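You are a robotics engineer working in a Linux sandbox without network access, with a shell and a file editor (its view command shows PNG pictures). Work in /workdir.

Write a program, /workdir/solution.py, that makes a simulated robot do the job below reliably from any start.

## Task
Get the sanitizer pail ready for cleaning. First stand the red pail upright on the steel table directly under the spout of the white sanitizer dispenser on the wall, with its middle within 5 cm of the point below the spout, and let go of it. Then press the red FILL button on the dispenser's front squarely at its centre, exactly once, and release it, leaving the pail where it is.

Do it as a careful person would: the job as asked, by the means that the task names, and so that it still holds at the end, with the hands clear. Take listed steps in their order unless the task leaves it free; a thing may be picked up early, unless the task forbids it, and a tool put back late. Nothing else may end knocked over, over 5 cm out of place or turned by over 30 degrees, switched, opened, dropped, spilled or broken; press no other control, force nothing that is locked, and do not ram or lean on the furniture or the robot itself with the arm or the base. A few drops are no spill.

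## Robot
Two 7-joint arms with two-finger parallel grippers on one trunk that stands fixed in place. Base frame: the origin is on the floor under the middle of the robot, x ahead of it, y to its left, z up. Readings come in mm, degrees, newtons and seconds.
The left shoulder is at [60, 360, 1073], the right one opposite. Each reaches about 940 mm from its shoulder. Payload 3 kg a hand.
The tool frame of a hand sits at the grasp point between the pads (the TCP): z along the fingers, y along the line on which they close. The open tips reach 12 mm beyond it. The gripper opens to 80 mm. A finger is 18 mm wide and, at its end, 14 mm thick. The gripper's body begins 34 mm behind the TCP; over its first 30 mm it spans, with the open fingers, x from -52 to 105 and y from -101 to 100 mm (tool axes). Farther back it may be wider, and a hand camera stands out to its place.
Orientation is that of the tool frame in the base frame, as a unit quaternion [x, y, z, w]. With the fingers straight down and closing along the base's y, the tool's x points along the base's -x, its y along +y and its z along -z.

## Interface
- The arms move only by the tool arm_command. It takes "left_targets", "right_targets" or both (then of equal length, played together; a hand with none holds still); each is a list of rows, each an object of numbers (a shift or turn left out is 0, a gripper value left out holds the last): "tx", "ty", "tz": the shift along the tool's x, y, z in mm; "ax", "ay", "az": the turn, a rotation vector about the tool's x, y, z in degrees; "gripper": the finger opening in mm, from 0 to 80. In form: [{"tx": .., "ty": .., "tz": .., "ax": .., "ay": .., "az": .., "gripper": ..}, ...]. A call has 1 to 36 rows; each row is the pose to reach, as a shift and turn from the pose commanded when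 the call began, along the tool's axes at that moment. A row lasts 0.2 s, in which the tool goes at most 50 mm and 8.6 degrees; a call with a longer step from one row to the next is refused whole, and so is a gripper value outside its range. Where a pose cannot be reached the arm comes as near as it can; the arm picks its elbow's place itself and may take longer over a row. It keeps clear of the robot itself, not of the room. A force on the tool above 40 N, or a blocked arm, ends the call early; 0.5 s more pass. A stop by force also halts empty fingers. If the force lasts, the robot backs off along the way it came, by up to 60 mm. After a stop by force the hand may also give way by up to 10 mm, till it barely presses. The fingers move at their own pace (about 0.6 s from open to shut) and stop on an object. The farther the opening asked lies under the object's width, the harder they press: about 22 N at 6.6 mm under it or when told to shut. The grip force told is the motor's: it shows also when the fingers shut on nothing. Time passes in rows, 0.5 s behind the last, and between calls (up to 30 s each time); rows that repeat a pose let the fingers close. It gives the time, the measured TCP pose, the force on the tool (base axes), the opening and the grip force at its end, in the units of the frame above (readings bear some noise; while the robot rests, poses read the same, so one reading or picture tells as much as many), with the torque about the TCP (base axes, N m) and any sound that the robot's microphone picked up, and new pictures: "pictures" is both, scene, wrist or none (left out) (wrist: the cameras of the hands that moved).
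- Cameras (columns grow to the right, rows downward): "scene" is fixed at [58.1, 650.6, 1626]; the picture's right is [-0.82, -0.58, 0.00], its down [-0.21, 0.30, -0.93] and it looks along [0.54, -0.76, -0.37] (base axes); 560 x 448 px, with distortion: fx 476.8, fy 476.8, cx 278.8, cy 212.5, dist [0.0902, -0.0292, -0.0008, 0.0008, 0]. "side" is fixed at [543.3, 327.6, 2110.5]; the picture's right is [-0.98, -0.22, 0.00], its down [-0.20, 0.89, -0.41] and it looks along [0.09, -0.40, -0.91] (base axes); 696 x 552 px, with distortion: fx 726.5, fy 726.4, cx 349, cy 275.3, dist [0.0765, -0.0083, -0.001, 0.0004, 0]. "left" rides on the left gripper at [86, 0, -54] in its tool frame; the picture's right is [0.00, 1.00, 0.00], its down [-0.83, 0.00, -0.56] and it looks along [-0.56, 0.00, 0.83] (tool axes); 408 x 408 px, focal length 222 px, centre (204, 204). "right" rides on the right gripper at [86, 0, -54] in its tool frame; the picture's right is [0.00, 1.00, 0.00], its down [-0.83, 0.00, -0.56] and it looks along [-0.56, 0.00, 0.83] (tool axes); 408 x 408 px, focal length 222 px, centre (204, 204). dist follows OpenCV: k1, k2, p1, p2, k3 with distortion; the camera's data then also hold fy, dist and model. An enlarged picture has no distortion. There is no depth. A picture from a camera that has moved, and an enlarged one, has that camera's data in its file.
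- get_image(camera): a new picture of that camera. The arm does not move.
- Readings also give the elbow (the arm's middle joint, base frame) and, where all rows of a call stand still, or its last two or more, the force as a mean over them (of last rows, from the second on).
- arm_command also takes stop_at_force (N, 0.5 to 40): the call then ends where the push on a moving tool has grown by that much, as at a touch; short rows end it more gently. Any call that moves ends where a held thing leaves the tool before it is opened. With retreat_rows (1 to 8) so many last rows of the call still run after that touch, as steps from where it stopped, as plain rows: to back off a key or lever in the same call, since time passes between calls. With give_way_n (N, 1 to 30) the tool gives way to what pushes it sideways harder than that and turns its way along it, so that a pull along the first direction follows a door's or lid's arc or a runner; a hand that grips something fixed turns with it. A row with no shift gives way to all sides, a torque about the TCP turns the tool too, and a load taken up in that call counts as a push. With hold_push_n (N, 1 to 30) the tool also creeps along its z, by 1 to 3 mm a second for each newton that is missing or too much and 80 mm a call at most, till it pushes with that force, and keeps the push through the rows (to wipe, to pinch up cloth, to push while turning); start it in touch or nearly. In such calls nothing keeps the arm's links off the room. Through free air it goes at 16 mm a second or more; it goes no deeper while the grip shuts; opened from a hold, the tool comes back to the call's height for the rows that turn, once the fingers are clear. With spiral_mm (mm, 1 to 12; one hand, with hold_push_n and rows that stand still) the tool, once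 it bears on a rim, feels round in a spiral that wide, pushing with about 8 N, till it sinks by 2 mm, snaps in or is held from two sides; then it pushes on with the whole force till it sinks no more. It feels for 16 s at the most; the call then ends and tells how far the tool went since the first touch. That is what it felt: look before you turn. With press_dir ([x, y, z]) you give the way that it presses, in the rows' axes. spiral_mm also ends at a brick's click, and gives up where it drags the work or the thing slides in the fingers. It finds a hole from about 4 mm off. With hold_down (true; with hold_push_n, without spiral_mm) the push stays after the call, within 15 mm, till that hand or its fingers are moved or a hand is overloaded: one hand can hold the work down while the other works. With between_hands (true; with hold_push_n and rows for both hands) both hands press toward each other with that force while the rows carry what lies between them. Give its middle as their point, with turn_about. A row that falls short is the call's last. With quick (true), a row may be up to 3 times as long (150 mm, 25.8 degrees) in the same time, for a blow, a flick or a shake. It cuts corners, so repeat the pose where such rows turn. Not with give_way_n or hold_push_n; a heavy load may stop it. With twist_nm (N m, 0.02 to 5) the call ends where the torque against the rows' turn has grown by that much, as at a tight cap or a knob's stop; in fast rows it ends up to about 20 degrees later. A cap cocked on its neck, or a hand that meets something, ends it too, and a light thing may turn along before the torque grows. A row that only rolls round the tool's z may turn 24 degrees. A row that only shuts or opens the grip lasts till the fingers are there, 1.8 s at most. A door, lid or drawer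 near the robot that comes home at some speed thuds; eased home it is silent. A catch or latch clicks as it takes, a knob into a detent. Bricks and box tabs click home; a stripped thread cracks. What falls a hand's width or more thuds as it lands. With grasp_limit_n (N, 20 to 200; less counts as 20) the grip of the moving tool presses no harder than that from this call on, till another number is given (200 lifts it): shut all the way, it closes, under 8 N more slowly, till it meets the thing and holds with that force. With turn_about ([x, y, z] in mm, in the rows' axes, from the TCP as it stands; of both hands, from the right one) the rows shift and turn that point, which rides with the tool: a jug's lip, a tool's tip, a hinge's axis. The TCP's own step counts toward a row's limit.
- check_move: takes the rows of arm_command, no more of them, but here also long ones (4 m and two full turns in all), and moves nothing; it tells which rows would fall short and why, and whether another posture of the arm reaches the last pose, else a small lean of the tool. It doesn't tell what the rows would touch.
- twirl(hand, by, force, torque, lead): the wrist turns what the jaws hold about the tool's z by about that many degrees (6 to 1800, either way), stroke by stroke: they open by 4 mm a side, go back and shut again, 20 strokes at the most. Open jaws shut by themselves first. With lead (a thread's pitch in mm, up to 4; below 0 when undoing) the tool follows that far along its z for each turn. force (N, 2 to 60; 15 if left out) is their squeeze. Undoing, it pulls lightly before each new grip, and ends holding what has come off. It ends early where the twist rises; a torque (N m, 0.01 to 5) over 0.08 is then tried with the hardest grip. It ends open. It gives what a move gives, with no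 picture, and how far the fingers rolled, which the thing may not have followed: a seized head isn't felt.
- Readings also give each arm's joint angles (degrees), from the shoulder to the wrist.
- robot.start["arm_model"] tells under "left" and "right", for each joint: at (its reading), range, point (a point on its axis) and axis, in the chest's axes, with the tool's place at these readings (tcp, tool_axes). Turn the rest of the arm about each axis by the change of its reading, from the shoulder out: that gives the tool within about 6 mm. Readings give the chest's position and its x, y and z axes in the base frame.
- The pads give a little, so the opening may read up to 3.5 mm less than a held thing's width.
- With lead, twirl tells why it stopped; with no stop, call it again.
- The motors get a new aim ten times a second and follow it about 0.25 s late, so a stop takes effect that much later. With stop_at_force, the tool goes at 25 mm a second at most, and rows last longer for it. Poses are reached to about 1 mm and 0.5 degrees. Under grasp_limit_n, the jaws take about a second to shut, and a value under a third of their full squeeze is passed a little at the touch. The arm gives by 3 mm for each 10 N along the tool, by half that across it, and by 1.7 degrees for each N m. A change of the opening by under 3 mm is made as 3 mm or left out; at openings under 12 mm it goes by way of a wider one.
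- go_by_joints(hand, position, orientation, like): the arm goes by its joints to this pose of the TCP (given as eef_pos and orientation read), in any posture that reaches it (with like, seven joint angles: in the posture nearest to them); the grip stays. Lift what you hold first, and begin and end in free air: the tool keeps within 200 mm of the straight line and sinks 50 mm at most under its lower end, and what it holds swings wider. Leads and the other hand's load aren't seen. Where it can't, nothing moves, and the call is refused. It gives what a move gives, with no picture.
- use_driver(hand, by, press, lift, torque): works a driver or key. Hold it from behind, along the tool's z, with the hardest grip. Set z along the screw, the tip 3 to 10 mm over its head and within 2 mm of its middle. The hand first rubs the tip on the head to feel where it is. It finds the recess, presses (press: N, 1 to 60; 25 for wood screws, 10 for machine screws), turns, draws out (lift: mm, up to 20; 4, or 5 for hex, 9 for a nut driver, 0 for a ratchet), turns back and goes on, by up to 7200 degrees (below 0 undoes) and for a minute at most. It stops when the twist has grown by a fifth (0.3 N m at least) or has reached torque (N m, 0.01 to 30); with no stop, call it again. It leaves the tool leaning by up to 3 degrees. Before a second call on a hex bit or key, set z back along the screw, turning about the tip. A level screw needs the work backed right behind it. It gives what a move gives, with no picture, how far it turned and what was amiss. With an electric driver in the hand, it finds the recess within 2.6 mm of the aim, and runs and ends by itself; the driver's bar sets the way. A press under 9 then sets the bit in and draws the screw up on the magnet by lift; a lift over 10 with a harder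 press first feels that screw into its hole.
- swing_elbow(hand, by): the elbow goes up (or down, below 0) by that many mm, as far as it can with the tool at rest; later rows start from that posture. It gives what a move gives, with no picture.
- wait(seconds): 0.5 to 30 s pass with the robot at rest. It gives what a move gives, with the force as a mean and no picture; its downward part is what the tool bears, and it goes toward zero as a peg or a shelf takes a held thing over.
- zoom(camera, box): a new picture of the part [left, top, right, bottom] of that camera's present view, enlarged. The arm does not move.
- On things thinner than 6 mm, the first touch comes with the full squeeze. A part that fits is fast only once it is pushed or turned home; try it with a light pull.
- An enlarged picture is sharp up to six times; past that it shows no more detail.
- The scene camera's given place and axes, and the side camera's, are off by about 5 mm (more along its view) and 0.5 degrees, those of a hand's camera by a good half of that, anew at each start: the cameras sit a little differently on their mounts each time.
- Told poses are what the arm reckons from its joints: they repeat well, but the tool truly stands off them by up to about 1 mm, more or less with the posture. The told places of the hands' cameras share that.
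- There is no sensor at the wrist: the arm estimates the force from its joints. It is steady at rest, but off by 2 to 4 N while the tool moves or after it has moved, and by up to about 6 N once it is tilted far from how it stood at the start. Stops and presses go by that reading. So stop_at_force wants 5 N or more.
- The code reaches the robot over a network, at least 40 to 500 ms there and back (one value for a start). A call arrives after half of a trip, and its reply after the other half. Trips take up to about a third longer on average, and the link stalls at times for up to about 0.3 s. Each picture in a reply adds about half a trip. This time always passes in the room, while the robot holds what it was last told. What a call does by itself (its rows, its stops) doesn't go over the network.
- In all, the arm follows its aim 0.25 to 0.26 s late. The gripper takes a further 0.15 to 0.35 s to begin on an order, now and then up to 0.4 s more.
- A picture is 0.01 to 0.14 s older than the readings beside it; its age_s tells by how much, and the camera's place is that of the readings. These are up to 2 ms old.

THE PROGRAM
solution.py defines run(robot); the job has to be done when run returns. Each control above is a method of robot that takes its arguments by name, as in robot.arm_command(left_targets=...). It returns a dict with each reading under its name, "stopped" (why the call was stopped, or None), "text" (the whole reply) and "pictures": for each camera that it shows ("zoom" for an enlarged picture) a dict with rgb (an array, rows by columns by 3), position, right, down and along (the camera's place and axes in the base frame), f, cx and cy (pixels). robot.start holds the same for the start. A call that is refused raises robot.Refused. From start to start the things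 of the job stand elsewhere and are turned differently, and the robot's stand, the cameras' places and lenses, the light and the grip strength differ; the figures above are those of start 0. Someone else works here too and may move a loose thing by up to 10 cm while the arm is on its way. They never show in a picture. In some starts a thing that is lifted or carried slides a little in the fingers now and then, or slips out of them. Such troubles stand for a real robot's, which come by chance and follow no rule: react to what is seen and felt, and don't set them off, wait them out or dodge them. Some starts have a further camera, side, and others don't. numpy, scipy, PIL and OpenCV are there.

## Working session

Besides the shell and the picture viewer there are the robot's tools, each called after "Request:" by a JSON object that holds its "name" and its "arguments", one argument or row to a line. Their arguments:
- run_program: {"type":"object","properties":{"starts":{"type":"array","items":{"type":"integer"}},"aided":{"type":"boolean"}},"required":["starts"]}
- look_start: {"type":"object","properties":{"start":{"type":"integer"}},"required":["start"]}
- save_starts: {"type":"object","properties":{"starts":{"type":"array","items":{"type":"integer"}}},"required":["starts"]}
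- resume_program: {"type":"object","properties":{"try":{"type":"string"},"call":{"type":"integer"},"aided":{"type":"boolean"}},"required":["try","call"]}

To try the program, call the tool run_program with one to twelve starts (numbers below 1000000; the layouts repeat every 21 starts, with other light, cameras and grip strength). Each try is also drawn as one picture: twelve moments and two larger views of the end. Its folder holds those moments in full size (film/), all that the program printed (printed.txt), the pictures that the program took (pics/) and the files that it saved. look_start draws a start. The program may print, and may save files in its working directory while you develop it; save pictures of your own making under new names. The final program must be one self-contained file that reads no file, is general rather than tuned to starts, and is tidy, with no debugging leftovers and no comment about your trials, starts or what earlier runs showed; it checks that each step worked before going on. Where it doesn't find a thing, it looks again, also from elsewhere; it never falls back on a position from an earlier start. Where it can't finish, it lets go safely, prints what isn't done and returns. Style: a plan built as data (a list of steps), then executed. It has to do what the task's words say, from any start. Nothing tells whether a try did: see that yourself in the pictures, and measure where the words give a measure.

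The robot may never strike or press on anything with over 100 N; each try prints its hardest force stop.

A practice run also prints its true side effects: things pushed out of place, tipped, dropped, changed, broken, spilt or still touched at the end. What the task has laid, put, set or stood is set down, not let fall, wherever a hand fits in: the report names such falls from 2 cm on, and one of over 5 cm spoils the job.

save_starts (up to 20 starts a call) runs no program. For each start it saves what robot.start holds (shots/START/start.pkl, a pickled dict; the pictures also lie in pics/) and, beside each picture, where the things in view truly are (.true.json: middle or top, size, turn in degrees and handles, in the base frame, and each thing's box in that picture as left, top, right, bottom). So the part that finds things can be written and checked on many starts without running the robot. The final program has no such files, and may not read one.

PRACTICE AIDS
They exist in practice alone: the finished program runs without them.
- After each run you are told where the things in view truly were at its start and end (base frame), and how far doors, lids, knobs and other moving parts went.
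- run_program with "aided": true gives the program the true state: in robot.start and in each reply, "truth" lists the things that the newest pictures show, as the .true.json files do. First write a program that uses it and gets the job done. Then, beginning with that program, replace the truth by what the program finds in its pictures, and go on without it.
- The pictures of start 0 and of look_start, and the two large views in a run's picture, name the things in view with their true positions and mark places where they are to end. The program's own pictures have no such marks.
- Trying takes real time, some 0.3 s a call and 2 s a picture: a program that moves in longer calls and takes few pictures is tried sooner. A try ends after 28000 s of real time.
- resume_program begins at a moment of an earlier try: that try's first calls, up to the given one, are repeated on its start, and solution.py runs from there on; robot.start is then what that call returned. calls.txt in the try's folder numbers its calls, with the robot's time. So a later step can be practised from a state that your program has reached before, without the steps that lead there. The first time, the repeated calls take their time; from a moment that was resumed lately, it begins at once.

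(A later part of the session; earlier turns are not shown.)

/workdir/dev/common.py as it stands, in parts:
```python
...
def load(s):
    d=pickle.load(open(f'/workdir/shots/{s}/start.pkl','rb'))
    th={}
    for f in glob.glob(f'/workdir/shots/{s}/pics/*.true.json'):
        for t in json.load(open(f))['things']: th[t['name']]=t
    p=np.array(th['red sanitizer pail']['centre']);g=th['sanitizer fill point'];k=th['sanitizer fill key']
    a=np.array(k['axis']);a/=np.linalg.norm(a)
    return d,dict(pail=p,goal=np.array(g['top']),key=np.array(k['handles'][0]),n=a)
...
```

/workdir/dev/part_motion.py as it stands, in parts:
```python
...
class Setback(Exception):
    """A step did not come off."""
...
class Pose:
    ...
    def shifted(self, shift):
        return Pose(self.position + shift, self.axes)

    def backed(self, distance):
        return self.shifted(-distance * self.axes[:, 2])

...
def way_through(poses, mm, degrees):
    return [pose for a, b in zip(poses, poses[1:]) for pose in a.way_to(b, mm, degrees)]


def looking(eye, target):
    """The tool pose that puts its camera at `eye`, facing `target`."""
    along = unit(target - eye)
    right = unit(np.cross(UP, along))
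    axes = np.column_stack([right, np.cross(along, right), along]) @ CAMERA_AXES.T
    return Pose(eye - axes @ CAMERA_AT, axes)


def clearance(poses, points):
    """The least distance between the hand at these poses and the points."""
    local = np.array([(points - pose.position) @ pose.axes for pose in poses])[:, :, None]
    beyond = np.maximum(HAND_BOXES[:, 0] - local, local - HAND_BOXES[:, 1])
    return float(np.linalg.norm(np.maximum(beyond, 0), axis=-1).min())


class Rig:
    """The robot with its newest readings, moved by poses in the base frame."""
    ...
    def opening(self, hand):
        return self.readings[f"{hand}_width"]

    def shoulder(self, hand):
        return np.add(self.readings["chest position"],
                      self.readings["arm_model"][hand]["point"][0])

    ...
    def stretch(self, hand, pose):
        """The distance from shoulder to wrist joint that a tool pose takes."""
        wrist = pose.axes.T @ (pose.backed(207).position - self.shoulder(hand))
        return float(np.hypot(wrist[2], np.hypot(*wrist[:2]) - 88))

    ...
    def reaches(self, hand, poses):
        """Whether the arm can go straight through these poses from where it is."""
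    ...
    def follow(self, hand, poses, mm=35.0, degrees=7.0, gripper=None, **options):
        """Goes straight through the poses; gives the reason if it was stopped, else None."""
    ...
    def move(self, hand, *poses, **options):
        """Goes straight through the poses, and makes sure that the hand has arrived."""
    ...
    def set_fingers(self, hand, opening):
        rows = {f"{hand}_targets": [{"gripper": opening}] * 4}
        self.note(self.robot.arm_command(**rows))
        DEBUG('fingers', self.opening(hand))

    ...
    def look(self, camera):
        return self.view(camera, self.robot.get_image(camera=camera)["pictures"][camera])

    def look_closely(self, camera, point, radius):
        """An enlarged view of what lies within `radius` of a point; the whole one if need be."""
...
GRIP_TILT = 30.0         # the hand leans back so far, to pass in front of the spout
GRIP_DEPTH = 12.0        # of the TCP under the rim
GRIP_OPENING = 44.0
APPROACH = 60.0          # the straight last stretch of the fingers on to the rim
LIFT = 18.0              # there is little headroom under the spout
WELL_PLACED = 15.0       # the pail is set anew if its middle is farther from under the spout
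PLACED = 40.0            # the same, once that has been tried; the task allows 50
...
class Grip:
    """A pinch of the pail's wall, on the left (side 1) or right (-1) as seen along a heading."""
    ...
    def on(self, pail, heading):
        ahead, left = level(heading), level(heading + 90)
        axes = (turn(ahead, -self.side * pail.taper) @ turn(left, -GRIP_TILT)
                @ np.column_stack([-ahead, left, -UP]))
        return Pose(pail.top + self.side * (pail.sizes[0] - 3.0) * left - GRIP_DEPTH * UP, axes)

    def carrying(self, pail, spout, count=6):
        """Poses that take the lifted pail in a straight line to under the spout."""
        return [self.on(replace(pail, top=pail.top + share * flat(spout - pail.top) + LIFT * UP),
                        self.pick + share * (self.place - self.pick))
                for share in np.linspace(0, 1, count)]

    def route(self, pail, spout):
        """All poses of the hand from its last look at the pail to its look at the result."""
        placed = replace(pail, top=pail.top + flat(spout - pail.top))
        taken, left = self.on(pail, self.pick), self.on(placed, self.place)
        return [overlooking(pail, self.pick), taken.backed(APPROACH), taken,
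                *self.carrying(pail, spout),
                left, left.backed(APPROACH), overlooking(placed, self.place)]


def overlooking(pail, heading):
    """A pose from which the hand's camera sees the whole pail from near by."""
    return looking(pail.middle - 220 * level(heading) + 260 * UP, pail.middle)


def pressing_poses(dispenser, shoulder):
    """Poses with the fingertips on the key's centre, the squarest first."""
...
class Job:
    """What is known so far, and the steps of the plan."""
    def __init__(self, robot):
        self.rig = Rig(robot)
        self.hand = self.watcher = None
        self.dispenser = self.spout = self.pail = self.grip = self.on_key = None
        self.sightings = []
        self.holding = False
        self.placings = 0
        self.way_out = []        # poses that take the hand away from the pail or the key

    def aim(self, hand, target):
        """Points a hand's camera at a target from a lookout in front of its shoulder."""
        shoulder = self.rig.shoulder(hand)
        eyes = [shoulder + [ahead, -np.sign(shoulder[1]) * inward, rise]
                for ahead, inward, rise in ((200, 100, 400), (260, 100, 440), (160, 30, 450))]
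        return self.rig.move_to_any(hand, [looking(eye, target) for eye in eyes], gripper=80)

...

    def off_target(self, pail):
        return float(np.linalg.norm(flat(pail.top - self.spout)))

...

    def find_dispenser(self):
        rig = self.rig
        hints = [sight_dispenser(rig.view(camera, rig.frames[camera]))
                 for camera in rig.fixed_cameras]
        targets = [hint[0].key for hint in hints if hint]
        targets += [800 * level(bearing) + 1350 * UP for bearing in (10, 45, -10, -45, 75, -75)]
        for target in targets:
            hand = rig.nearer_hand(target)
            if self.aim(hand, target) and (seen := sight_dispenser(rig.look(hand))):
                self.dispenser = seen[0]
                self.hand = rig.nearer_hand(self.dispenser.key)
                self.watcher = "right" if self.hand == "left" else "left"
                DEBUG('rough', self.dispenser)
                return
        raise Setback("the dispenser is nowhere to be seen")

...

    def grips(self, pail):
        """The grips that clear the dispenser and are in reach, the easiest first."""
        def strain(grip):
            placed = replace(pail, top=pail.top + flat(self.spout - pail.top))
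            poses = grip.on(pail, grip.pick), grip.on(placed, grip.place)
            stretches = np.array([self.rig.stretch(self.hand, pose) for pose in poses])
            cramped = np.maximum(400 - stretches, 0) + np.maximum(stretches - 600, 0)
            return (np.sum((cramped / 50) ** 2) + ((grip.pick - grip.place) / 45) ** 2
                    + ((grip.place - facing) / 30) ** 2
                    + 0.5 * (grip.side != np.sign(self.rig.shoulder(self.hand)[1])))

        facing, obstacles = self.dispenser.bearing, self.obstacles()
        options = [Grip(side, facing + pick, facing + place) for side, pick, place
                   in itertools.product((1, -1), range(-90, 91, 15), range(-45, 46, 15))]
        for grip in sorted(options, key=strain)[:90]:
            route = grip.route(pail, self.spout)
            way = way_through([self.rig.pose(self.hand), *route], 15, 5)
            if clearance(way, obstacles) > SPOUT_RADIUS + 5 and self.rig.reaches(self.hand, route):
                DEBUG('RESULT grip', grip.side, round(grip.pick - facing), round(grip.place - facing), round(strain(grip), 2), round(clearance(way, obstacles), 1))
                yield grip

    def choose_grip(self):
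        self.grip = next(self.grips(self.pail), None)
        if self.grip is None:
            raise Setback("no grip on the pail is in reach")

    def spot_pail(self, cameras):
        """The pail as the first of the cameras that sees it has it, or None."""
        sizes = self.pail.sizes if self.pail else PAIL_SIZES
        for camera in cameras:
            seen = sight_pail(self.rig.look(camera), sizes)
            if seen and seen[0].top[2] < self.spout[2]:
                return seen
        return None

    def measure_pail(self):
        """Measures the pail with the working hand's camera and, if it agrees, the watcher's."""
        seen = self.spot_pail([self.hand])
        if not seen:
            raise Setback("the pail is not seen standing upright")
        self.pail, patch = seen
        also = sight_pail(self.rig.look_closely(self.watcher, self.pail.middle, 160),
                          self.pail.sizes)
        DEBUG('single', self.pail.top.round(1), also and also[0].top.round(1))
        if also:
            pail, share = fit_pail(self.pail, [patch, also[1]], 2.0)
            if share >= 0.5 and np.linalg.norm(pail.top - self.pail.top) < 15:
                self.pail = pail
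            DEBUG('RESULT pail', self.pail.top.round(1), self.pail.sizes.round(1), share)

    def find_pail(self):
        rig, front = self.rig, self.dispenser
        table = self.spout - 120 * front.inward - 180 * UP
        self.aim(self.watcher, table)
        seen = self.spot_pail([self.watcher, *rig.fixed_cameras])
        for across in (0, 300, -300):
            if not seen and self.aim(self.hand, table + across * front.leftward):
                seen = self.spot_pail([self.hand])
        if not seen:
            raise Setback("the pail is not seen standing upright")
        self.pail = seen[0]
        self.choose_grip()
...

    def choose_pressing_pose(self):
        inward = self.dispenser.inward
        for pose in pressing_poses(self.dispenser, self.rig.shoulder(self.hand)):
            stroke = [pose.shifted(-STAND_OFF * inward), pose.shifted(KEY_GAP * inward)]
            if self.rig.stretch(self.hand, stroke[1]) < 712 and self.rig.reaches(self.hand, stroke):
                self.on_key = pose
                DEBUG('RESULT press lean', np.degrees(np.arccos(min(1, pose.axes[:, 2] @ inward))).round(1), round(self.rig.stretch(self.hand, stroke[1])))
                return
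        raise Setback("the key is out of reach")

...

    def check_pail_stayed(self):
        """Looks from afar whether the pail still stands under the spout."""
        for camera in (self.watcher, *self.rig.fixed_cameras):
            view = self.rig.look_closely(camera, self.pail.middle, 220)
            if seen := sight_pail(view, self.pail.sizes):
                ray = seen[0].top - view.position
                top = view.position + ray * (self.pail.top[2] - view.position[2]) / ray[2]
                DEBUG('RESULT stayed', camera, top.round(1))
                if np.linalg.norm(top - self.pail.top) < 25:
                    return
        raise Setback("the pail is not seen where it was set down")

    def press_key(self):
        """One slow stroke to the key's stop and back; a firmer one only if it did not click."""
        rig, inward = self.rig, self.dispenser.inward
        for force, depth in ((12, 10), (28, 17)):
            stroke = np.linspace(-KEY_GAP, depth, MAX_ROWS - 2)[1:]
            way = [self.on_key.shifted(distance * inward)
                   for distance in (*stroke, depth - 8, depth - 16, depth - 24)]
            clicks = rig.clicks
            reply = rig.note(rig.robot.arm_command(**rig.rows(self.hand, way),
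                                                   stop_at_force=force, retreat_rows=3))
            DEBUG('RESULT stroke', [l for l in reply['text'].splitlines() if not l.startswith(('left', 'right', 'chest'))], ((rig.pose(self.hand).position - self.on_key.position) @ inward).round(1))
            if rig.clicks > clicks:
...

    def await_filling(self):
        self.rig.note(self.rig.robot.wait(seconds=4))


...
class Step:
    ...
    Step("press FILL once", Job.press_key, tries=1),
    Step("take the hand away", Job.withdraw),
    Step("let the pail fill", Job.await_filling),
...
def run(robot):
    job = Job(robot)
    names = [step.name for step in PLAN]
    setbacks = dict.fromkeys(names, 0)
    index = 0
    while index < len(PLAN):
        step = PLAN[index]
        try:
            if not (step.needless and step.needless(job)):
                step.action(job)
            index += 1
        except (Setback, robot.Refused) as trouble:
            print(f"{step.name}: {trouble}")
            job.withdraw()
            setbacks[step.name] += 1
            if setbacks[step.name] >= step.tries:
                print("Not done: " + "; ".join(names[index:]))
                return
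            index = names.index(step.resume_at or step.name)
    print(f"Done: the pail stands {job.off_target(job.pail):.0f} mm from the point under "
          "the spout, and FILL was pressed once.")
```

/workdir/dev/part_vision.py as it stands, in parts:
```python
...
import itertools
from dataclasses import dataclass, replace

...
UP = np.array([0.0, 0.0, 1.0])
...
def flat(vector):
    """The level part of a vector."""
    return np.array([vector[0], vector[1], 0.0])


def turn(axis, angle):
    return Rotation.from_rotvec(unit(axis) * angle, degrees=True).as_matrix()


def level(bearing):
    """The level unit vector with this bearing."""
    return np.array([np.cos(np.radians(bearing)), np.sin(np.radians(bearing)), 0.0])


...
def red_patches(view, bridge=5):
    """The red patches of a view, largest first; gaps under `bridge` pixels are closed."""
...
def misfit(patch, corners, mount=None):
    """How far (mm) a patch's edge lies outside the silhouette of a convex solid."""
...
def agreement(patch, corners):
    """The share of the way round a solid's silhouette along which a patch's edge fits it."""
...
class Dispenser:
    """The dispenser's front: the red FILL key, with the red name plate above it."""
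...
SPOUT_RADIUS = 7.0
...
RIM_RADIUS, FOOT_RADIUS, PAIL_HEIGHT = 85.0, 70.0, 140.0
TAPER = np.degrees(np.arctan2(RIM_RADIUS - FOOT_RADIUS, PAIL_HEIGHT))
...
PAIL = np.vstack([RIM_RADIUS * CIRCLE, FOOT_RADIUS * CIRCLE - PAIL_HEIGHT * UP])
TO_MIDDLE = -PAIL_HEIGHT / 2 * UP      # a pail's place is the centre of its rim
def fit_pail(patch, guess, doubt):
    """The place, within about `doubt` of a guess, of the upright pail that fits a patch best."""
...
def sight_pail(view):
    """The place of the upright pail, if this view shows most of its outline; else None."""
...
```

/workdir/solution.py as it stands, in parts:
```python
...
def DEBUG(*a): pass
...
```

```bash
cd /workdir/dev && cp part_motion.py part_motion_old.py && python3 - <<'EOF'
import re
s=open('part_motion.py').read()
def sub(a,b,count=1):
    global s
    assert s.count(a)>=1,(a,)
    assert count!=1 or s.count(a)==1,(a,s.count(a))
    s=s.replace(a,b)

sub('''GRIP_DEPTH = 12.0        # of the TCP under the rim''','''GRIP_DEPTH = 13.0        # of the TCP under the rim''')
sub('''WELL_PLACED = 15.0 ''','''WELL_PLACED = 22.0 ''')
sub('''turn(ahead, -self.side * pail.taper)''','''turn(ahead, -self.side * TAPER)''')
sub('''Pose(pail.top + self.side * (pail.sizes[0] - 3.0) * left - GRIP_DEPTH * UP, axes)''','''Pose(pail + self.side * (RIM_RADIUS - 3.0) * left - GRIP_DEPTH * UP, axes)''')
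sub('''        return [self.on(replace(pail, top=pail.top + share * flat(spout - pail.top) + LIFT * UP),
''','''        return [self.on(pail + share * flat(spout - pail) + LIFT * UP,
''')
sub('''        placed = replace(pail, top=pail.top + flat(spout - pail.top))
''','''        placed = pail + flat(spout - pail)
''')
sub('''    return looking(pail.middle - 220 * level(heading) + 260 * UP, pail.middle)''',
'''    return looking(pail + TO_MIDDLE - 220 * level(heading) + 260 * UP, pail + TO_MIDDLE)''')

start=s.index('    def off_target(self, pail):')
end=s.index('    def find_dispenser(self):')
s=s[:start]+'''    def off_target(self):
        return float(np.linalg.norm(flat(self.pail - self.spout)))

    def pail_is_placed(self):
        return self.off_target() < (WELL_PLACED if self.placings < 2 else PLACED)

'''+s[end:]

start=s.index('    def grips(self, pail):')
end=s.index('    def choose_pressing_pose(self):')
s=s[:start]+'''    def choose_grip(self):
        """Takes the easiest grip that clears the dispenser and is in reach all the way."""
        rig, pail, facing = self.rig, self.pail, self.dispenser.bearing

        def strain(grip):
            poses = grip.on(pail, grip.pick), grip.on(pail + flat(self.spout - pail), grip.place)
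            stretches = np.array([rig.stretch(self.hand, pose) for pose in poses])
            cramped = np.maximum(400 - stretches, 0) + np.maximum(stretches - 600, 0)
            return (np.sum((cramped / 50) ** 2) + ((grip.pick - grip.place) / 45) ** 2
                    + ((grip.place - facing) / 30) ** 2
                    + 0.5 * (grip.side != np.sign(rig.shoulder(self.hand)[1])))

        obstacles = self.obstacles()
        options = [Grip(side, facing + pick, facing + place) for side, pick, place
                   in itertools.product((1, -1), range(-90, 91, 15), range(-45, 46, 15))]
        for grip in sorted(options, key=strain):
            route = grip.route(pail, self.spout)
            way = way_through([rig.pose(self.hand), *route], 15, 5)
            if clearance(way, obstacles) > SPOUT_RADIUS + 5 and rig.reaches(self.hand, route):
                DEBUG('RESULT grip', grip.side, round(grip.pick - facing), round(grip.place - facing), round(strain(grip), 2), round(clearance(way, obstacles), 1))
                self.grip = grip
                return
        raise Setback("no grip on the pail is in reach")

    def spot_pail(self, *cameras):
        """Notes the pail's place as the first of the cameras that sees it has it."""
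        for camera in cameras:
            pail = sight_pail(self.rig.look(camera))
            DEBUG('RESULT spot', camera, None if pail is None else pail.round(1))
            if pail is not None and pail[2] < self.spout[2]:
                self.pail = pail
                return True
        return False

    def measure_pail(self, heading):
        """Looks at the pail from near by."""
        self.rig.move(self.hand, overlooking(self.pail, heading), gripper=GRIP_OPENING)
        if not self.spot_pail(self.hand):
            raise Setback("the pail is not seen standing upright")

    def find_pail(self):
        front = self.dispenser
        table = self.spout - 120 * front.inward - 180 * UP
        self.aim(self.watcher, table)
        seen = self.spot_pail(self.watcher, *self.rig.fixed_cameras)
        for across in (0, 300, -300):
            if not seen and self.aim(self.hand, table + across * front.leftward):
                seen = self.spot_pail(self.hand)
        if not seen:
            raise Setback("the pail is not seen standing upright")
        self.choose_grip()
        self.measure_pail(self.grip.pick)

    def grip_pail(self):
        rig = self.rig
        self.choose_grip()
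        over, above, taken = self.grip.route(self.pail, self.spout)[:3]
        rig.move(self.hand, over, above, gripper=GRIP_OPENING)
        self.way_out = [above, over]
        patches = red_patches(rig.look(self.hand), bridge=3)
        DEBUG('RESULT still', patches and np.percentile(np.abs(misfit(patches[0], self.pail + PAIL)), [50, 70, 90]).round(1))
        if not patches or np.percentile(np.abs(misfit(patches[0], self.pail + PAIL)), 70) > 6:
            raise Setback("the pail is no longer where it was seen")
        rig.move(self.hand, taken, mm=5, stop_at_force=7)
        rig.set_fingers(self.hand, 0)
        self.in_hand, self.sag = taken.axes.T @ (self.pail - taken.position), 0.0
        if not self.feels_pail():
            raise Setback("the pail's wall is not between the fingers")

    def feels_pail(self):
        return 1.5 < self.rig.opening(self.hand) < 12

    def check_hold(self):
        """Feels whether the pail is still held, and looks how far it has slid in the fingers."""
        if not self.feels_pail():
            raise Setback("the pail has slipped out of the fingers")
        pose = self.rig.pose(self.hand)
        expected = pose.position + pose.axes @ self.in_hand
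        if patches := red_patches(self.rig.look(self.hand), bridge=3):
            self.sag = expected[2] - fit_pail(patches[0], expected, 8.0)[2]
            DEBUG('RESULT held', (fit_pail(patches[0], expected, 8.0) - expected).round(1), self.rig.opening(self.hand))

    def carry_pail(self):
        for pose in self.grip.carrying(self.pail, self.spout):
            if self.sag > LIFT - 5 and self.regrips < 3:
                self.regrips += 1
                raise Setback("the pail has slid down in the fingers")
            self.rig.move(self.hand, pose, mm=12, degrees=3)
            self.check_hold()

    def let_go(self):
        """Lowers what the hand holds till the table bears it, and opens the fingers."""
        rig = self.rig
        height = self.pail[2] - GRIP_DEPTH + max(self.sag, 0)
        for _ in range(3):
            here = rig.pose(self.hand)
            drop = here.position[2] - height
            if drop < 2 or not self.feels_pail():
                break
            rig.follow(self.hand, [here.shifted(-(drop + 3) * UP)], mm=2, stop_at_force=6)
        rig.set_fingers(self.hand, GRIP_OPENING)
        self.in_hand = None
        self.way_out = [rig.pose(self.hand).backed(APPROACH)]

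    def withdraw(self):
        """Lets go safely and takes the hand away from the pail or the key."""
        if self.in_hand is not None:
            self.let_go()
        while self.way_out:
            self.rig.follow(self.hand, [self.way_out.pop(0)], mm=15, degrees=5)

    def check_placing(self):
        self.placings += 1
        self.pail = self.pail + flat(self.spout - self.pail)
        self.measure_pail(self.grip.place)
        if not self.pail_is_placed():
            raise Setback(f"the pail stands {self.off_target():.0f} mm off")

'''+s[end:]

sub('''        self.holding = False
        self.placings = 0
''','''        self.in_hand = None      # the pail's place in the tool frame, while it is gripped
        self.sag = 0.0           # how far it has slid down since
        self.placings = self.regrips = 0
''')
sub('''    def carrying(self, pail, spout, count=6):
''','''    def carrying(self, pail, spout):
''')
sub('''np.linspace(0, 1, count)]

    def route''','''np.linspace(0, 1, 4)]

    def route''')

start=s.index('    def check_pail_stayed(self):')
end=s.index('    def await_filling(self):')
s=s[:start]+'''    def check_pail_stayed(self):
        """Looks from afar whether the pail still stands under the spout."""
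        for camera in (self.watcher, *self.rig.fixed_cameras):
            view = self.rig.look_closely(camera, self.pail + TO_MIDDLE, 220)
            for patch in red_patches(view, bridge=3)[:3]:
                pail = fit_pail(patch, self.pail, 4.0)
                DEBUG('RESULT stayed', camera, (pail - self.pail).round(1), agreement(patch, pail + PAIL))
                if np.linalg.norm(pail - self.pail) < 20 and agreement(patch, pail + PAIL) > 0.45:
                    return
        raise Setback("the pail is not seen where it was set down")

    def press_key(self):
        """Pushes the key slowly in, and harder only as long as it has not clicked."""
        rig, clicks = self.rig, self.rig.clicks
        for force, depth in ((12, 9), (28, 17)):
            rig.follow(self.hand, [self.on_key.shifted(depth * self.dispenser.inward)],
                       mm=0.6, stop_at_force=force)
            DEBUG('RESULT stroke', [l for l in rig.readings['text'].splitlines() if not l.startswith(('left', 'right', 'chest'))], ((rig.pose(self.hand).position - self.on_key.position) @ self.dispenser.inward).round(1), rig.readings[f'{self.hand}_ft_force'])
            if rig.clicks > clicks:
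                return
        raise Setback("the key did not click")

'''+s[end:]
sub('''Step("take the hand away", Job.withdraw),''','''Step("release the key and take the hand away", Job.withdraw),''')
sub('''{job.off_target(job.pail):.0f}''','''{job.off_target():.0f}''')
open('part_motion.py','w').write(s)
v=open('part_vision.py').read()
v=v.replace('from dataclasses import dataclass, replace','from dataclasses import dataclass')
open('part_vision.py','w').write(v)
EOF
cat > build.sh <<'EOF'
#!/bin/bash
cd /workdir/dev
if [ "$1" = final ]; then cat part_vision.py part_motion.py | grep -v '^ *DEBUG(' > ../solution.py
else (cat part_vision.py part_motion.py; printf '\n\ndef DEBUG(*a):\n    with open("debug.txt", "a") as f:\n        print(*a, file=f)\n') > ../solution.py; fi
python3 -c "import sys; sys.dont_write_bytecode=True; sys.path.insert(0,'/workdir'); import solution"
EOF
./build.sh && grep -n "\.top\|\.sizes\|\.middle\|holding" part_motion.py; ls ../runs
```

```text
304:                DEBUG('RESULT survey', self.dispenser.key.round(1), round(self.dispenser.bearing, 1), self.dispenser.sizes.round(1), len(self.sightings), share, 'spout', self.spout)
003_start0
004_start0
004_start10
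004_start3
004_start9
005_start9
```

Request:
{"name": "run_program", "arguments": {
  "starts": [10,1,2,4,5,6,7]
}}

```text
start 10: the program ran to its end; ended at 39 s after 36 calls; force stops 0; side effects: none; picture: runs/006_start10/film.png
truly, at the start (base frame, mm): red sanitizer pail middle [640.0, 66.0, 970.0], turned -19.0 degrees; sanitizer fill point top [810.0, 1.0, 900.0], turned 91.0 degrees; sanitizer fill key middle [895.0, 2.0, 1360.0], slid to -0.0 (shut 0.0, open 4.0)
truly, at the end (base frame, mm): red sanitizer pail middle [817.0, 6.0, 970.0], turned -14.0 degrees; sanitizer fill point top [810.0, 1.0, 900.0], turned 91.0 degrees; sanitizer fill key middle [895.0, 2.0, 1360.0], slid to -0.0 (shut 0.0, open 4.0); sanitizer concentrate pack middle [954.0, 151.0, 1345.0], turned -89.0 degrees; sanitizer test strip middle [606.0, 295.0, 901.0], turned -89.0 degrees; sanitizer test strip middle [556.0, 295.0, 901.0], turned -89.0 degrees
truly, parts that move: sanitizer fill key slides from 0 (shut) to 4 (open) mm: -0 at the start, -0 to -0 on the way, -0 at the end; chemical wall unit light button slides from 0 (shut) to 2 (open) mm: -0 at the start, -0 to -0 on the way, -0 at the end
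line up with the FILL key: the key is out of reach
line up with the FILL key: the key is out of reach
line up with the FILL key: the key is out of reach
Not done: line up with the FILL key; check that the pail has stayed; press FILL once; release the key and take the hand away; let the pail fill; check the pail at the end

start 1: the program ran to its end; ended at 63 s after 46 calls; force stops 0; side effects: none; picture: runs/006_start1/film.png
truly, at the start (base frame, mm): red sanitizer pail middle [540.0, -37.0, 970.0], turned -165.0 degrees; sanitizer fill point top [754.0, 59.0, 900.0], turned 94.0 degrees; sanitizer fill key middle [839.0, 64.0, 1360.0], slid to -0.0 (shut 0.0, open 4.0)
truly, at the end (base frame, mm): red sanitizer pail middle [759.0, 61.0, 970.0], turned -162.0 degrees; sanitizer fill point top [754.0, 59.0, 900.0], turned 94.0 degrees; sanitizer fill key middle [839.0, 64.0, 1360.0], slid to -0.0 (shut 0.0, open 4.0); sanitizer concentrate pack middle [890.0, 215.0, 1345.0], turned -86.0 degrees
truly, parts that move: sanitizer fill key slides from 0 (shut) to 4 (open) mm: -0 at the start, -0 to 2.9 on the way, -0 at the end
Done: the pail stands 6 mm from the point under the spout, and FILL was pressed once.

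start 2: the program ran to its end; ended at 80 s after 46 calls; force stops 0; side effects: none; picture: runs/006_start2/film.png
truly, at the start (base frame, mm): red sanitizer pail middle [559.0, 47.0, 970.0], turned 167.0 degrees; sanitizer fill point top [762.0, 168.0, 900.0], turned 97.0 degrees; sanitizer fill key middle [847.0, 178.0, 1360.0], slid to -0.0 (shut 0.0, open 4.0); chemical wall unit light button middle [738.0, -168.0, 1606.0], slid to -0.0 (shut 0.0, open 2.0)
truly, at the end (base frame, mm): red sanitizer pail middle [764.0, 168.0, 970.0], turned 172.0 degrees; sanitizer fill point top [762.0, 168.0, 900.0], turned 97.0 degrees; sanitizer fill key middle [847.0, 178.0, 1360.0], slid to -0.0 (shut 0.0, open 4.0); sanitizer concentrate pack middle [889.0, 332.0, 1345.0], turned -83.0 degrees; chemical wall unit light button middle [738.0, -168.0, 1606.0], slid to -0.0 (shut 0.0, open 2.0)
truly, parts that move: sanitizer fill key slides from 0 (shut) to 4 (open) mm: -0 at the start, -0 to 3.3 on the way, -0 at the end; chemical wall unit light button slides from 0 (shut) to 2 (open) mm: -0 at the start, -0 to -0 on the way, -0 at the end
Done: the pail stands 7 mm from the point under the spout, and FILL was pressed once.

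start 4: the program ran to its end; ended at 76 s after 46 calls; force stops 0; side effects: none; picture: runs/006_start4/film.png
truly, at the start (base frame, mm): red sanitizer pail middle [571.0, 25.0, 970.0], turned -7.0 degrees; sanitizer fill point top [804.0, 51.0, 900.0], turned 89.0 degrees; sanitizer fill key middle [890.0, 49.0, 1360.0], slid to -0.0 (shut 0.0, open 4.0)
truly, at the end (base frame, mm): red sanitizer pail middle [803.0, 53.0, 970.0], turned -8.0 degrees; sanitizer fill point top [804.0, 51.0, 900.0], turned 89.0 degrees; sanitizer fill key middle [890.0, 49.0, 1360.0], slid to -0.0 (shut 0.0, open 4.0); sanitizer concentrate pack middle [954.0, 195.0, 1345.0], turned -91.0 degrees
truly, parts that move: sanitizer fill key slides from 0 (shut) to 4 (open) mm: -0 at the start, -0 to 3.4 on the way, -0 at the end
Done: the pail stands 2 mm from the point under the spout, and FILL was pressed once.

start 5: the program ran to its end; ended at 63 s after 46 calls; force stops 0; side effects: none; picture: runs/006_start5/film.png
truly, at the start (base frame, mm): red sanitizer pail middle [578.0, -15.0, 970.0], turned -160.0 degrees; sanitizer fill point top [749.0, 116.0, 900.0], turned 96.0 degrees; sanitizer fill key middle [834.0, 126.0, 1360.0], slid to -0.0 (shut 0.0, open 4.0)
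truly, at the end (base frame, mm): red sanitizer pail middle [747.0, 118.0, 970.0], turned -158.0 degrees; sanitizer fill point top [749.0, 116.0, 900.0], turned 96.0 degrees; sanitizer fill key middle [834.0, 126.0, 1360.0], slid to -0.0 (shut 0.0, open 4.0); sanitizer concentrate pack middle [878.0, 280.0, 1345.0], turned -84.0 degrees
truly, parts that move: sanitizer fill key slides from 0 (shut) to 4 (open) mm: -0 at the start, -0 to 3.5 on the way, -0 at the end
Done: the pail stands 4 mm from the point under the spout, and FILL was pressed once.

start 6: the program ran to its end; ended at 76 s after 46 calls; force stops 0; side effects: none; picture: runs/006_start6/film.png
truly, at the start (base frame, mm): red sanitizer pail middle [529.0, -24.0, 970.0], turned -94.0 degrees; sanitizer fill point top [772.0, 10.0, 900.0], turned 88.0 degrees; sanitizer fill key middle [857.0, 7.0, 1360.0], slid to -0.0 (shut 0.0, open 4.0)
truly, at the end (base frame, mm): red sanitizer pail middle [775.0, 17.0, 970.0], turned -94.0 degrees; sanitizer fill point top [772.0, 10.0, 900.0], turned 88.0 degrees; sanitizer fill key middle [857.0, 7.0, 1360.0], slid to -0.0 (shut 0.0, open 4.0); sanitizer concentrate pack middle [923.0, 152.0, 1345.0], turned -92.0 degrees
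truly, parts that move: sanitizer fill key slides from 0 (shut) to 4 (open) mm: -0 at the start, -0 to 3.5 on the way, -0 at the end
Done: the pail stands 5 mm from the point under the spout, and FILL was pressed once.

start 7: the program ran to its end; ended at 75 s after 46 calls; force stops 0; side effects: none; picture: runs/006_start7/film.png
truly, at the start (base frame, mm): red sanitizer pail middle [453.0, 293.0, 970.0], turned -142.0 degrees; sanitizer fill point top [570.0, 507.0, 900.0], turned 132.0 degrees; sanitizer fill key middle [633.0, 564.0, 1360.0], slid to -0.0 (shut 0.0, open 4.0)
truly, at the end (base frame, mm): red sanitizer pail middle [566.0, 499.0, 970.0], turned -153.0 degrees; sanitizer fill point top [570.0, 507.0, 900.0], turned 132.0 degrees; sanitizer fill key middle [633.0, 564.0, 1360.0], slid to -0.0 (shut 0.0, open 4.0); sanitizer concentrate pack middle [579.0, 714.0, 1345.0], turned -48.0 degrees
truly, parts that move: sanitizer fill key slides from 0 (shut) to 4 (open) mm: -0 at the start, -0 to 3.9 on the way, -0 at the end
Done: the pail stands 6 mm from the point under the spout, and FILL was pressed once.
```

```bash
cd /workdir && for s in 10 1 2 4 5 6 7; do echo "== $s"; ls runs/006_start$s | tr '\n' ' '; echo; grep RESULT runs/006_start$s/debug.txt | cut -c1-260; done
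```

```text
== 10
calls.txt debug.txt film film.png pics printed.txt solution.py 
RESULT spout 0.428 0.182 [ -84    2 -214]
RESULT survey [ 892.8    3.4 1358.9] 0.8 [ 59.   49.6   5.5 149.2  49.  115.7] 3 1.0 spout [ 808.82047594    4.27497448 1144.94978389]
RESULT spot right [ 641.4   69.5 1036.8]
RESULT grip 1 0 0 0.2 20.9
RESULT spot left [ 637.7   67.8 1041.1]
RESULT grip 1 0 0 0.21 18.8
RESULT still [0.6 0.8 1.1]
RESULT held [ 3.4  4.5 -0.4] 2.9
RESULT held [ 1.8  3.8 -0.5] 2.9
RESULT held [2.  4.  0.1] 2.9
RESULT held [ 1.9  3.8 -0.2] 2.9
RESULT spot left [ 815.3    7.7 1040.3]
== 1
calls.txt debug.txt film film.png pics printed.txt solution.py 
RESULT spout 0.296 0.146 [ -82   -2 -216]
RESULT survey [ 836.7   65.1 1357. ] 3.3 [ 58.2  49.    6.2 148.3  48.6 114.7] 3 1.0 spout [ 754.94811244   58.3667221  1141.01784662]
RESULT spot right [ 543.6  -31.5 1030.3]
RESULT grip 1 0 0 0.0 22.2
RESULT spot left [ 539.9  -36.1 1036.5]
RESULT grip 1 0 0 0.0 19.1
RESULT still [0.6 0.9 1.1]
RESULT held [2.8 3.5 1.4] 2.9
RESULT held [2.9 3.3 1.4] 2.9
RESULT held [2.9 3.2 1.5] 2.9
RESULT held [2.4 3.  1.8] 2.9
RESULT spot left [ 759.7   62.3 1036. ]
RESULT press lean 0.0 654
RESULT key True [ 836.    64.8 1359.4]
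RESULT stayed right [ 2.3  3.1 -0.4] 0.9333333333333333
RESULT stroke ['clock: 55.1', 'heard: click', "stopped in row 29 (left hand): the force on the tool changed by as much as was asked; the commanded pose now lies on the row's line, as far along as the tool got"] 1.8 [-3.6, -2.2, -0.4]
RESULT stayed right [ 2.6  3.3 -0.7] 1.0
== 2
calls.txt debug.txt film film.png pics printed.txt solution.py 
RESULT spout 0.338 0.175 [ -84    2 -214]
RESULT survey [ 844.7  175.2 1364.2] 7.1 [ 58.1  48.2   6.8 148.2  48.4 115.1] 3 1.0 spout [ 761.09185437  166.82529666 1150.21466676]
RESULT spot right [ 564.9   50.4 1038.2]
RESULT grip 1 -15 0 0.13 22.8
RESULT spot left [ 563.3   44.6 1042.2]
RESULT grip 1 0 0 0.11 20.8
RESULT still [1.  1.2 1.6]
RESULT held [1.9 1.3 2. ] 2.9
RESULT held [1.4 1.  2.4] 2.9
RESULT held [1.7 0.7 2. ] 2.9
RESULT held [3.7 0.  1.1] 2.9
RESULT spot left [ 768.4  167.3 1041.7]
RESULT press lean 0.0 632
RESULT key True [ 845.4  175.3 1361.9]
RESULT stayed right [-1.6  1.4 -0.6] 0.9
RESULT stroke ['clock: 71.3', 'heard: click', "stopped in row 31 (left hand): the force on the tool changed by as much as was asked; the commanded pose now lies on the row's line, as far along as the tool got"] 1.7 [-5.1, 0.6, -1.0]
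RESULT stayed right [-1.7  1.2 -0.6] 0.9
== 4
calls.txt debug.txt film film.png pics printed.txt solution.py 
RESULT spout 0.459 0.155 [ -82    0 -218]
RESULT survey [ 888.    49.9 1364.3] -1.6 [ 59.3  49.8   5.3 149.7  49.2 116. ] 3 1.0 spout [ 806.00492871   52.18821044 1146.32066002]
RESULT spot right [ 575.    28.  1040.5]
RESULT grip 1 0 0 0.02 19.8
RESULT spot left [ 571.9   25.2 1045.7]
RESULT grip 1 0 0 0.03 17.2
RESULT still [0.5 0.7 1.3]
RESULT held [-9.6  0.6 -0.2] 5.0
RESULT held [-8.6  0.2 -0.7] 5.0
RESULT held [-10.    0.9  -0.5] 5.0
RESULT held [-9.4  0.6 -1.3] 5.0
RESULT spot left [ 804.7   53.2 1045.3]
RESULT press lean 0.0 705
RESULT key True [ 887.6   48.4 1360.8]
RESULT stayed right [-0.4 -0.3 -3.5] 0.8333333333333334
RESULT stroke ['clock: 67.5', 'heard: click', "stopped in row 24 (left hand): the force on the tool changed by as much as was asked; the commanded pose now lies on the row's line, as far along as the tool got"] 0.7 [-3.3, -0.3, -4.1]
RESULT stayed right [-0.6 -0.3 -3.6] 0.8666666666666667
== 5
calls.txt debug.txt film film.png pics printed.txt solution.py 
RESULT spout 0.463 0.157 [ -88   -2 -212]
RESULT survey [ 832.6  127.9 1359.6] 6.5 [ 58.5  49.5   5.2 148.7  48.7 115.3] 3 1.0 spout [ 745.35032106  115.98643094 1147.62535974]
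RESULT spot right [ 582.2  -10.6 1034.4]
RESULT grip 1 0 0 0.0 23.4
RESULT spot left [ 577.7  -13.9 1039.5]
RESULT grip 1 0 0 0.0 20.9
RESULT still [0.5 0.6 0.7]
RESULT held [1.  2.5 0. ] 2.8
RESULT held [ 0.3  2.7 -0.1] 2.8
RESULT held [ 0.8  2.4 -0.1] 2.8
RESULT held [-1.   2.1  0.3] 2.8
RESULT spot left [ 747.   119.4 1039.4]
RESULT press lean 0.0 632
RESULT key True [ 832.3  127.4 1360.3]
RESULT stayed right [ 3.3  2.6 -1.9] 0.9
RESULT stroke ['clock: 54.8', 'heard: click', "stopped in row 28 (left hand): the force on the tool changed by as much as was asked; the commanded pose now lies on the row's line, as far along as the tool got"] 1.4 [-6.0, -0.3, 0.6]
RESULT stayed right [ 3.5  2.7 -2. ] 0.9
== 6
calls.txt debug.txt film film.png pics printed.txt solution.py 
RESULT spout 0.37 0.161 [ -82    2 -216]
RESULT survey [ 856.5    9.7 1363.6] -2.2 [ 58.8  49.1   6.  149.2  48.7 115.8] 3 1.0 spout [ 774.67471255   14.91468597 1147.56214539]
RESULT spot right [ 535.4  -18.3 1036.1]
RESULT grip 1 0 0 0.0 22.6
RESULT spot left [ 529.9  -21.5 1043.4]
RESULT grip 1 0 0 0.01 18.9
RESULT still [0.5 0.8 1.2]
RESULT held [-4.8  5.5 -0.5] 5.6
RESULT held [-4.7  5.3 -1.1] 5.6
RESULT held [-4.3  5.3 -0.9] 5.6
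RESULT held [-4.9  5.5 -0.9] 5.6
RESULT spot left [ 776.6   19.9 1043. ]
RESULT press lean 0.0 692
RESULT key True [ 856.     8.9 1363.1]
RESULT stayed right [ 2.5  1.5 -2.2] 0.9333333333333333
RESULT stroke ['clock: 67.1', 'heard: click', "stopped in row 24 (left hand): the force on the tool changed by as much as was asked; the commanded pose now lies on the row's line, as far along as the tool got"] 0.2 [-1.8, 0.5, -5.2]
RESULT stayed right [ 2.4  1.4 -2.3] 0.9333333333333333
== 7
calls.txt debug.txt film film.png pics printed.txt solution.py 
RESULT spout 0.334 0.207 [ -84    0 -214]
RESULT survey [ 630.   561.6 1360.7] 42.1 [ 58.6  49.3   6.1 149.1  48.9 115.7] 3 1.0 spout [ 567.584971    505.31656558 1146.73376269]
RESULT spot right [ 453.2  299.1 1036.5]
RESULT grip -1 15 0 0.61 22.0
RESULT spot left [ 452.7  293.2 1041.2]
RESULT grip -1 15 0 0.61 19.6
RESULT still [0.9 1.5 2.1]
RESULT held [-2.7 -8.1  0.5] 2.9
RESULT held [-2.7 -6.3 -0. ] 2.9
RESULT held [-3.8 -6.8  0.1] 2.9
RESULT held [-3.8 -6.8 -0. ] 2.9
RESULT spot left [ 565.3  499.3 1041.2]
RESULT press lean 0.0 449
RESULT key True [ 629.8  563.8 1361.2]
RESULT stayed right [-0.9  3.3 -0. ] 0.8666666666666667
RESULT stroke ['clock: 66.4', 'heard: click', "stopped in row 29 (left hand): the force on the tool changed by as much as was asked; the commanded pose now lies on the row's line, as far along as the tool got"] 2.6 [-6.5, -5.5, -0.2]
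RESULT stayed right [-1.1  3.  -0. ] 0.8666666666666667
```

```bash
cd /workdir && tail -22 runs/006_start10/debug.txt | cut -c1-420
```

```text
RESULT grip 1 0 0 0.2 20.9
move left 15.0 [512.6, 66.9, 1181.7] err [ 0.1 -0.9 -0.3] F [-2.9, -2.1, 0.4] w 44.2 q [33.9, -7.4, 0.2, 112.0, -3.5, 70.5, 35.8] None
RESULT spot left [ 637.7   67.8 1041.1]
check left every row is in reach
RESULT grip 1 0 0 0.21 18.8
move left 17.4 [606.4, 153.7, 1079.6] err [-0.1 -1.2 -0.2] F [-2.6, 0.2, 1.0] w 44.2 q [25.9, -4.8, -5.4, 133.8, -15.3, 21.8, 35.4] None
RESULT still [0.6 0.8 1.1]
move left 20.8 [636.9, 150.4, 1028.6] err [0.4 0.6 0.5] F [-4.2, -0.7, 1.7] w 44.2 q [25.0, 4.6, -5.9, 130.9, -16.8, 14.6, 36.7] None
fingers 2.9
move left 23.8 [636.9, 149.8, 1045.9] err [ 0.4 -0.  -0.2] F [-1.9, -1.7, 1.0] w 2.9 q [25.1, 2.9, -5.7, 130.1, -16.6, 17.3, 36.5] None
RESULT held [ 3.4  4.5 -0.4] 2.9
move left 25.9 [693.9, 128.4, 1045.4] err [ 0.3 -0.2 -0.7] F [-2.2, -1.9, 0.6] w 2.9 q [29.2, 12.5, -9.4, 117.5, -9.8, 20.5, 31.2] None
RESULT held [ 1.8  3.8 -0.5] 2.9
move left 28.1 [750.1, 107.7, 1045.9] err [-0.5  0.2 -0.2] F [-3.4, -0.4, 0.3] w 2.9 q [27.4, 22.0, -7.7, 103.4, -6.6, 25.0, 28.6] None
RESULT held [2.  4.  0.1] 2.9
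move left 30.3 [807.5, 86.3, 1046.3] err [-0.2  0.   0.2] F [-2.7, -0.2, 1.0] w 2.9 q [25.8, 32.9, -6.4, 86.0, -4.5, 31.5, 26.9] None
RESULT held [ 1.9  3.8 -0.2] 2.9
move left 33.6 [807.7, 85.5, 1028.8] err [ 0.2 -0.8  3.5] F [-4.1, -0.2, 3.6] w 2.9 q [26.0, 34.0, -6.6, 87.2, -4.8, 28.7, 27.4] stopped in row 12 (left hand): the force on the tool changed by as much as was asked; the commanded pose now lies on the row's line, as far along as the tool got
fingers 43.8
move left 37.0 [776.7, 91.1, 1079.8] err [-0.7  0.2 -0.5] F [-3.3, -0.3, 1.7] w 43.8 q [27.3, 25.2, -7.1, 93.4, -5.9, 31.4, 28.1] None
move left 38.8 [680.7, 2.4, 1186.8] err [ 0.7 -0.1  0.5] F [-5.2, -0.9, 0.6] w 43.8 q [32.4, 28.8, -2.4, 62.4, -1.9, 83.7, 31.3] None
RESULT spot left [ 815.3    7.7 1040.3]
```

```bash
cd /workdir/dev && cat common.py ik.py | head -90; cat > t5.py <<'EOF'
import sys; sys.dont_write_bytecode=True; sys.path.insert(0,'/workdir')
import numpy as np, solution as S
from common import load
class R: pass
for s in (10,4,31,25):
    st,tr=load(s)
    r=R(); r.start=st
    rig=S.Rig(r)
    print(s,'chest',st['chest position'],'shoulder',rig.shoulder('left'),rig.shoulder('right'))
    print(st['arm_model']['left']['point'], st['arm_model']['left']['range']) if s==10 else None
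    key={10:[892.8,3.4,1358.9],31:[892.8,3.4,1358.9],4:[888,49.9,1360],25:[888,49.9,1360]}[s]
    d=S.Dispenser(np.array(key),0.8 if s%21==10 else -1.6,S.FRONT_SIZES)
    for hand in ('left','right'):
        print(hand,[ (round(float(np.degrees(np.arccos(min(1,p.axes[:,2]@d.inward))))),round(rig.stretch(hand,p.shifted(10*d.inward)))) for p in S.pressing_poses(d,rig.shoulder(hand))])
EOF
python3 t5.py
```

```text
import pickle,json,glob,numpy as np,cv2
def load(s):
    d=pickle.load(open(f'/workdir/shots/{s}/start.pkl','rb'))
    th={}
    for f in glob.glob(f'/workdir/shots/{s}/pics/*.true.json'):
        for t in json.load(open(f))['things']: th[t['name']]=t
    p=np.array(th['red sanitizer pail']['centre']);g=th['sanitizer fill point'];k=th['sanitizer fill key']
    a=np.array(k['axis']);a/=np.linalg.norm(a)
    return d,dict(pail=p,goal=np.array(g['top']),key=np.array(k['handles'][0]),n=a)
def proj(c,P):
    Q=(np.asarray(P,float)-c['position'])@np.array([c['right'],c['down'],c['along']]).T
    x=Q[...,0]/Q[...,2];y=Q[...,1]/Q[...,2]
    if c.get('dist') is not None:
        k1,k2,p1,p2,k3=c['dist'];r=x*x+y*y;g=1+k1*r+k2*r*r+k3*r**3
        x,y=x*g+2*p1*x*y+p2*(r+2*x*x),y*g+p1*(r+2*y*y)+2*p2*x*y
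    return np.stack([c['f']*x+c['cx'],c.get('fy',c['f'])*y+c['cy']],-1)
def rect(c,o,u,v,ur,vr,step):
    U,V=np.meshgrid(np.arange(*ur,step),np.arange(vr[1],vr[0],-step))
    m=proj(c,o+U[...,None]*u+V[...,None]*v).astype(np.float32)-0.5
    return cv2.remap(c['rgb'],m[...,0],m[...,1],cv2.INTER_CUBIC)
from common import *
from scipy.spatial.transform import Rotation as Ro
from scipy.optimize import least_squares
def fk(m,q):
    R=np.eye(3);t=np.zeros(3);pts=[]
    for a,p,x,qq in zip(m['at'],m['point'],m['axis'],q):
        p=np.array(p);x=np.array(x)/np.linalg.norm(x)
        pts.append(R@p+t)
        r=Ro.from_rotvec(x*np.radians(qq-a)).as_matrix()
        t=t+R@(p-r@p);R=R@r
    return R@m['tcp']+t+[0,0,1073],R@np.array(m['tool_axes']).T,np.array(pts)+[0,0,1073]
def ik(m,P,Rt,q0=None,mar=2):
    lo,hi=np.array(m['range']).T;q0=np.clip(np.array(m['at'] if q0 is None else q0),lo+mar+.1,hi-mar-.1)
    def f(q):
        p,R,_=fk(m,q);return np.r_[p-P,300*Ro.from_matrix(R@Rt.T).as_rotvec(),0.003*(q-q0)]
    r=least_squares(f,q0,bounds=(lo+mar,hi-mar));return r.x,np.linalg.norm(r.fun[:6])
if __name__=='__main__':
  for s in range(21):
    d,t=load(s);n=t['n'];out=[]
    for h in('left','right'):
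        m=d['arm_model'][h];x=np.array([0,0,-1.]);R=np.c_[x,np.cross(n,x),n]
        q,e=ik(m,t['key']+n*(0),R);out.append(f'{h} {e:.1f} {np.round(q).astype(int)}')
    print(s,t['key'],*out)
10 chest [-0.1, -0.1, 1073.0] shoulder [  59.9  359.9 1073. ] [  59.9 -360.1 1073. ]
[[60.0, 360.0, 0.0], [60.0, 360.0, 0.0], [-52.2, 417.6, 289.7], [9.4, 373.6, 322.4], [226.9, 207.4, 604.0], [226.9, 207.4, 604.0], [297.9, 155.4, 497.0]] [[-164.0, 164.0], [-99.0, 99.0], [-164.0, 164.0], [6.0, 174.0], [-164.0, 164.0], [-33.0, 179.0], [-209.0, 119.0]]
left [(0, 725), (0, 725), (0, 725), (0, 725), (4, 723), (4, 723), (4, 723), (4, 723), (8, 723), (8, 723), (8, 723), (8, 723), (12, 724), (12, 724), (12, 724), (12, 724)]
right [(0, 727), (0, 727), (0, 727), (0, 727), (4, 726), (4, 726), (4, 726), (4, 726), (8, 726), (8, 726), (8, 726), (8, 726), (12, 727), (12, 727), (12, 727), (12, 727)]
4 chest [-0.0, -0.1, 1072.9] shoulder [  60.   359.9 1072.9] [  60.  -360.1 1072.9]
left [(0, 703), (0, 703), (0, 703), (0, 703), (4, 703), (4, 703), (4, 703), (4, 703), (8, 703), (8, 703), (8, 703), (8, 703), (12, 706), (12, 706), (12, 706), (12, 706)]
right [(0, 745), (0, 745), (0, 745), (0, 745), (4, 742), (4, 742), (4, 742), (4, 742), (8, 740), (8, 740), (8, 740), (8, 740), (12, 740), (12, 740), (12, 740), (12, 740)]
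31 chest [-0.1, -0.0, 1072.9] shoulder [  59.9  360.  1072.9] [  59.9 -360.  1072.9]
left [(0, 725), (0, 725), (0, 725), (0, 725), (4, 723), (4, 723), (4, 723), (4, 723), (8, 723), (8, 723), (8, 723), (8, 723), (12, 724), (12, 724), (12, 724), (12, 724)]
right [(0, 727), (0, 727), (0, 727), (0, 727), (4, 726), (4, 726), (4, 726), (4, 726), (8, 726), (8, 726), (8, 726), (8, 726), (12, 727), (12, 727), (12, 727), (12, 727)]
25 chest [0.0, 0.0, 1073.1] shoulder [  60.   360.  1073.1] [  60.  -360.  1073.1]
left [(0, 703), (0, 703), (0, 703), (0, 703), (4, 703), (4, 703), (4, 703), (4, 703), (8, 703), (8, 703), (8, 703), (8, 703), (12, 706), (12, 706), (12, 706), (12, 706)]
right [(0, 745), (0, 745), (0, 745), (0, 745), (4, 742), (4, 742), (4, 742), (4, 742), (8, 740), (8, 740), (8, 740), (8, 740), (12, 740), (12, 740), (12, 740), (12, 740)]
```

```bash
cd /workdir && ls runs/006_start10/pics | head -40; python3 - <<'EOF'
import json,glob
for f in glob.glob('/workdir/shots/2/pics/*.true.json'):
    for t in json.load(open(f))['things']:
        if 'key' in t['name']: print(t); break
EOF
python3 - <<'EOF'
from PIL import Image
import glob
fs=sorted(glob.glob('/workdir/runs/006_start10/pics/*zoom*.png'))[:3]
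ims=[Image.open(f).convert('RGB') for f in fs]
ims=[i.resize((int(i.width*480/i.height),480)) for i in ims]
W=sum(i.width for i in ims); o=Image.new('RGB',(W,480)); x=0
for i in ims: o.paste(i,(x,0)); x+=i.width
o.save('/workdir/dev/v.png')
EOF
```

```text
000_left.json
000_left.png
000_right.json
000_right.png
000_scene.json
000_scene.png
000_side.json
000_side.png
003_left.json
003_left.png
007_zoom.json
007_zoom.png
010_zoom.json
010_zoom.png
013_zoom.json
013_zoom.png
017_right.json
017_right.png
020_left.json
020_left.png
024_left.json
024_left.png
029_left.json
029_left.png
031_left.json
031_left.png
034_left.json
034_left.png
036_left.json
036_left.png
043_left.json
043_left.png
{'name': 'sanitizer fill key', 'centre': [847.0, 178.0, 1360.0], 'handles': [[843.0, 177.0, 1360.0]], 'moves': 'slides', 'axis': [0.99, 0.12, 0.0], 'now': -0.0, 'shut_open': [0.0, 4.0], 'box': [347, 118, 384, 148]}
{'name': 'sanitizer fill key', 'centre': [847.0, 178.0, 1360.0], 'handles': [[843.0, 177.0, 1360.0]], 'moves': 'slides', 'axis': [0.99, 0.12, 0.0], 'now': -0.0, 'shut_open': [0.0, 4.0], 'box': [427, 153, 446, 185]}
{'name': 'sanitizer fill key', 'centre': [847.0, 178.0, 1360.0], 'handles': [[843.0, 177.0, 1360.0]], 'moves': 'slides', 'axis': [0.99, 0.12, 0.0], 'now': -0.0, 'shut_open': [0.0, 4.0], 'box': [311, 382, 349, 408]}
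{'name': 'sanitizer fill key', 'centre': [847.0, 178.0, 1360.0], 'handles': [[843.0, 177.0, 1360.0]], 'moves': 'slides', 'axis': [0.99, 0.12, 0.0], 'now': -0.0, 'shut_open': [0.0, 4.0], 'box': [156, 383, 186, 408]}
```

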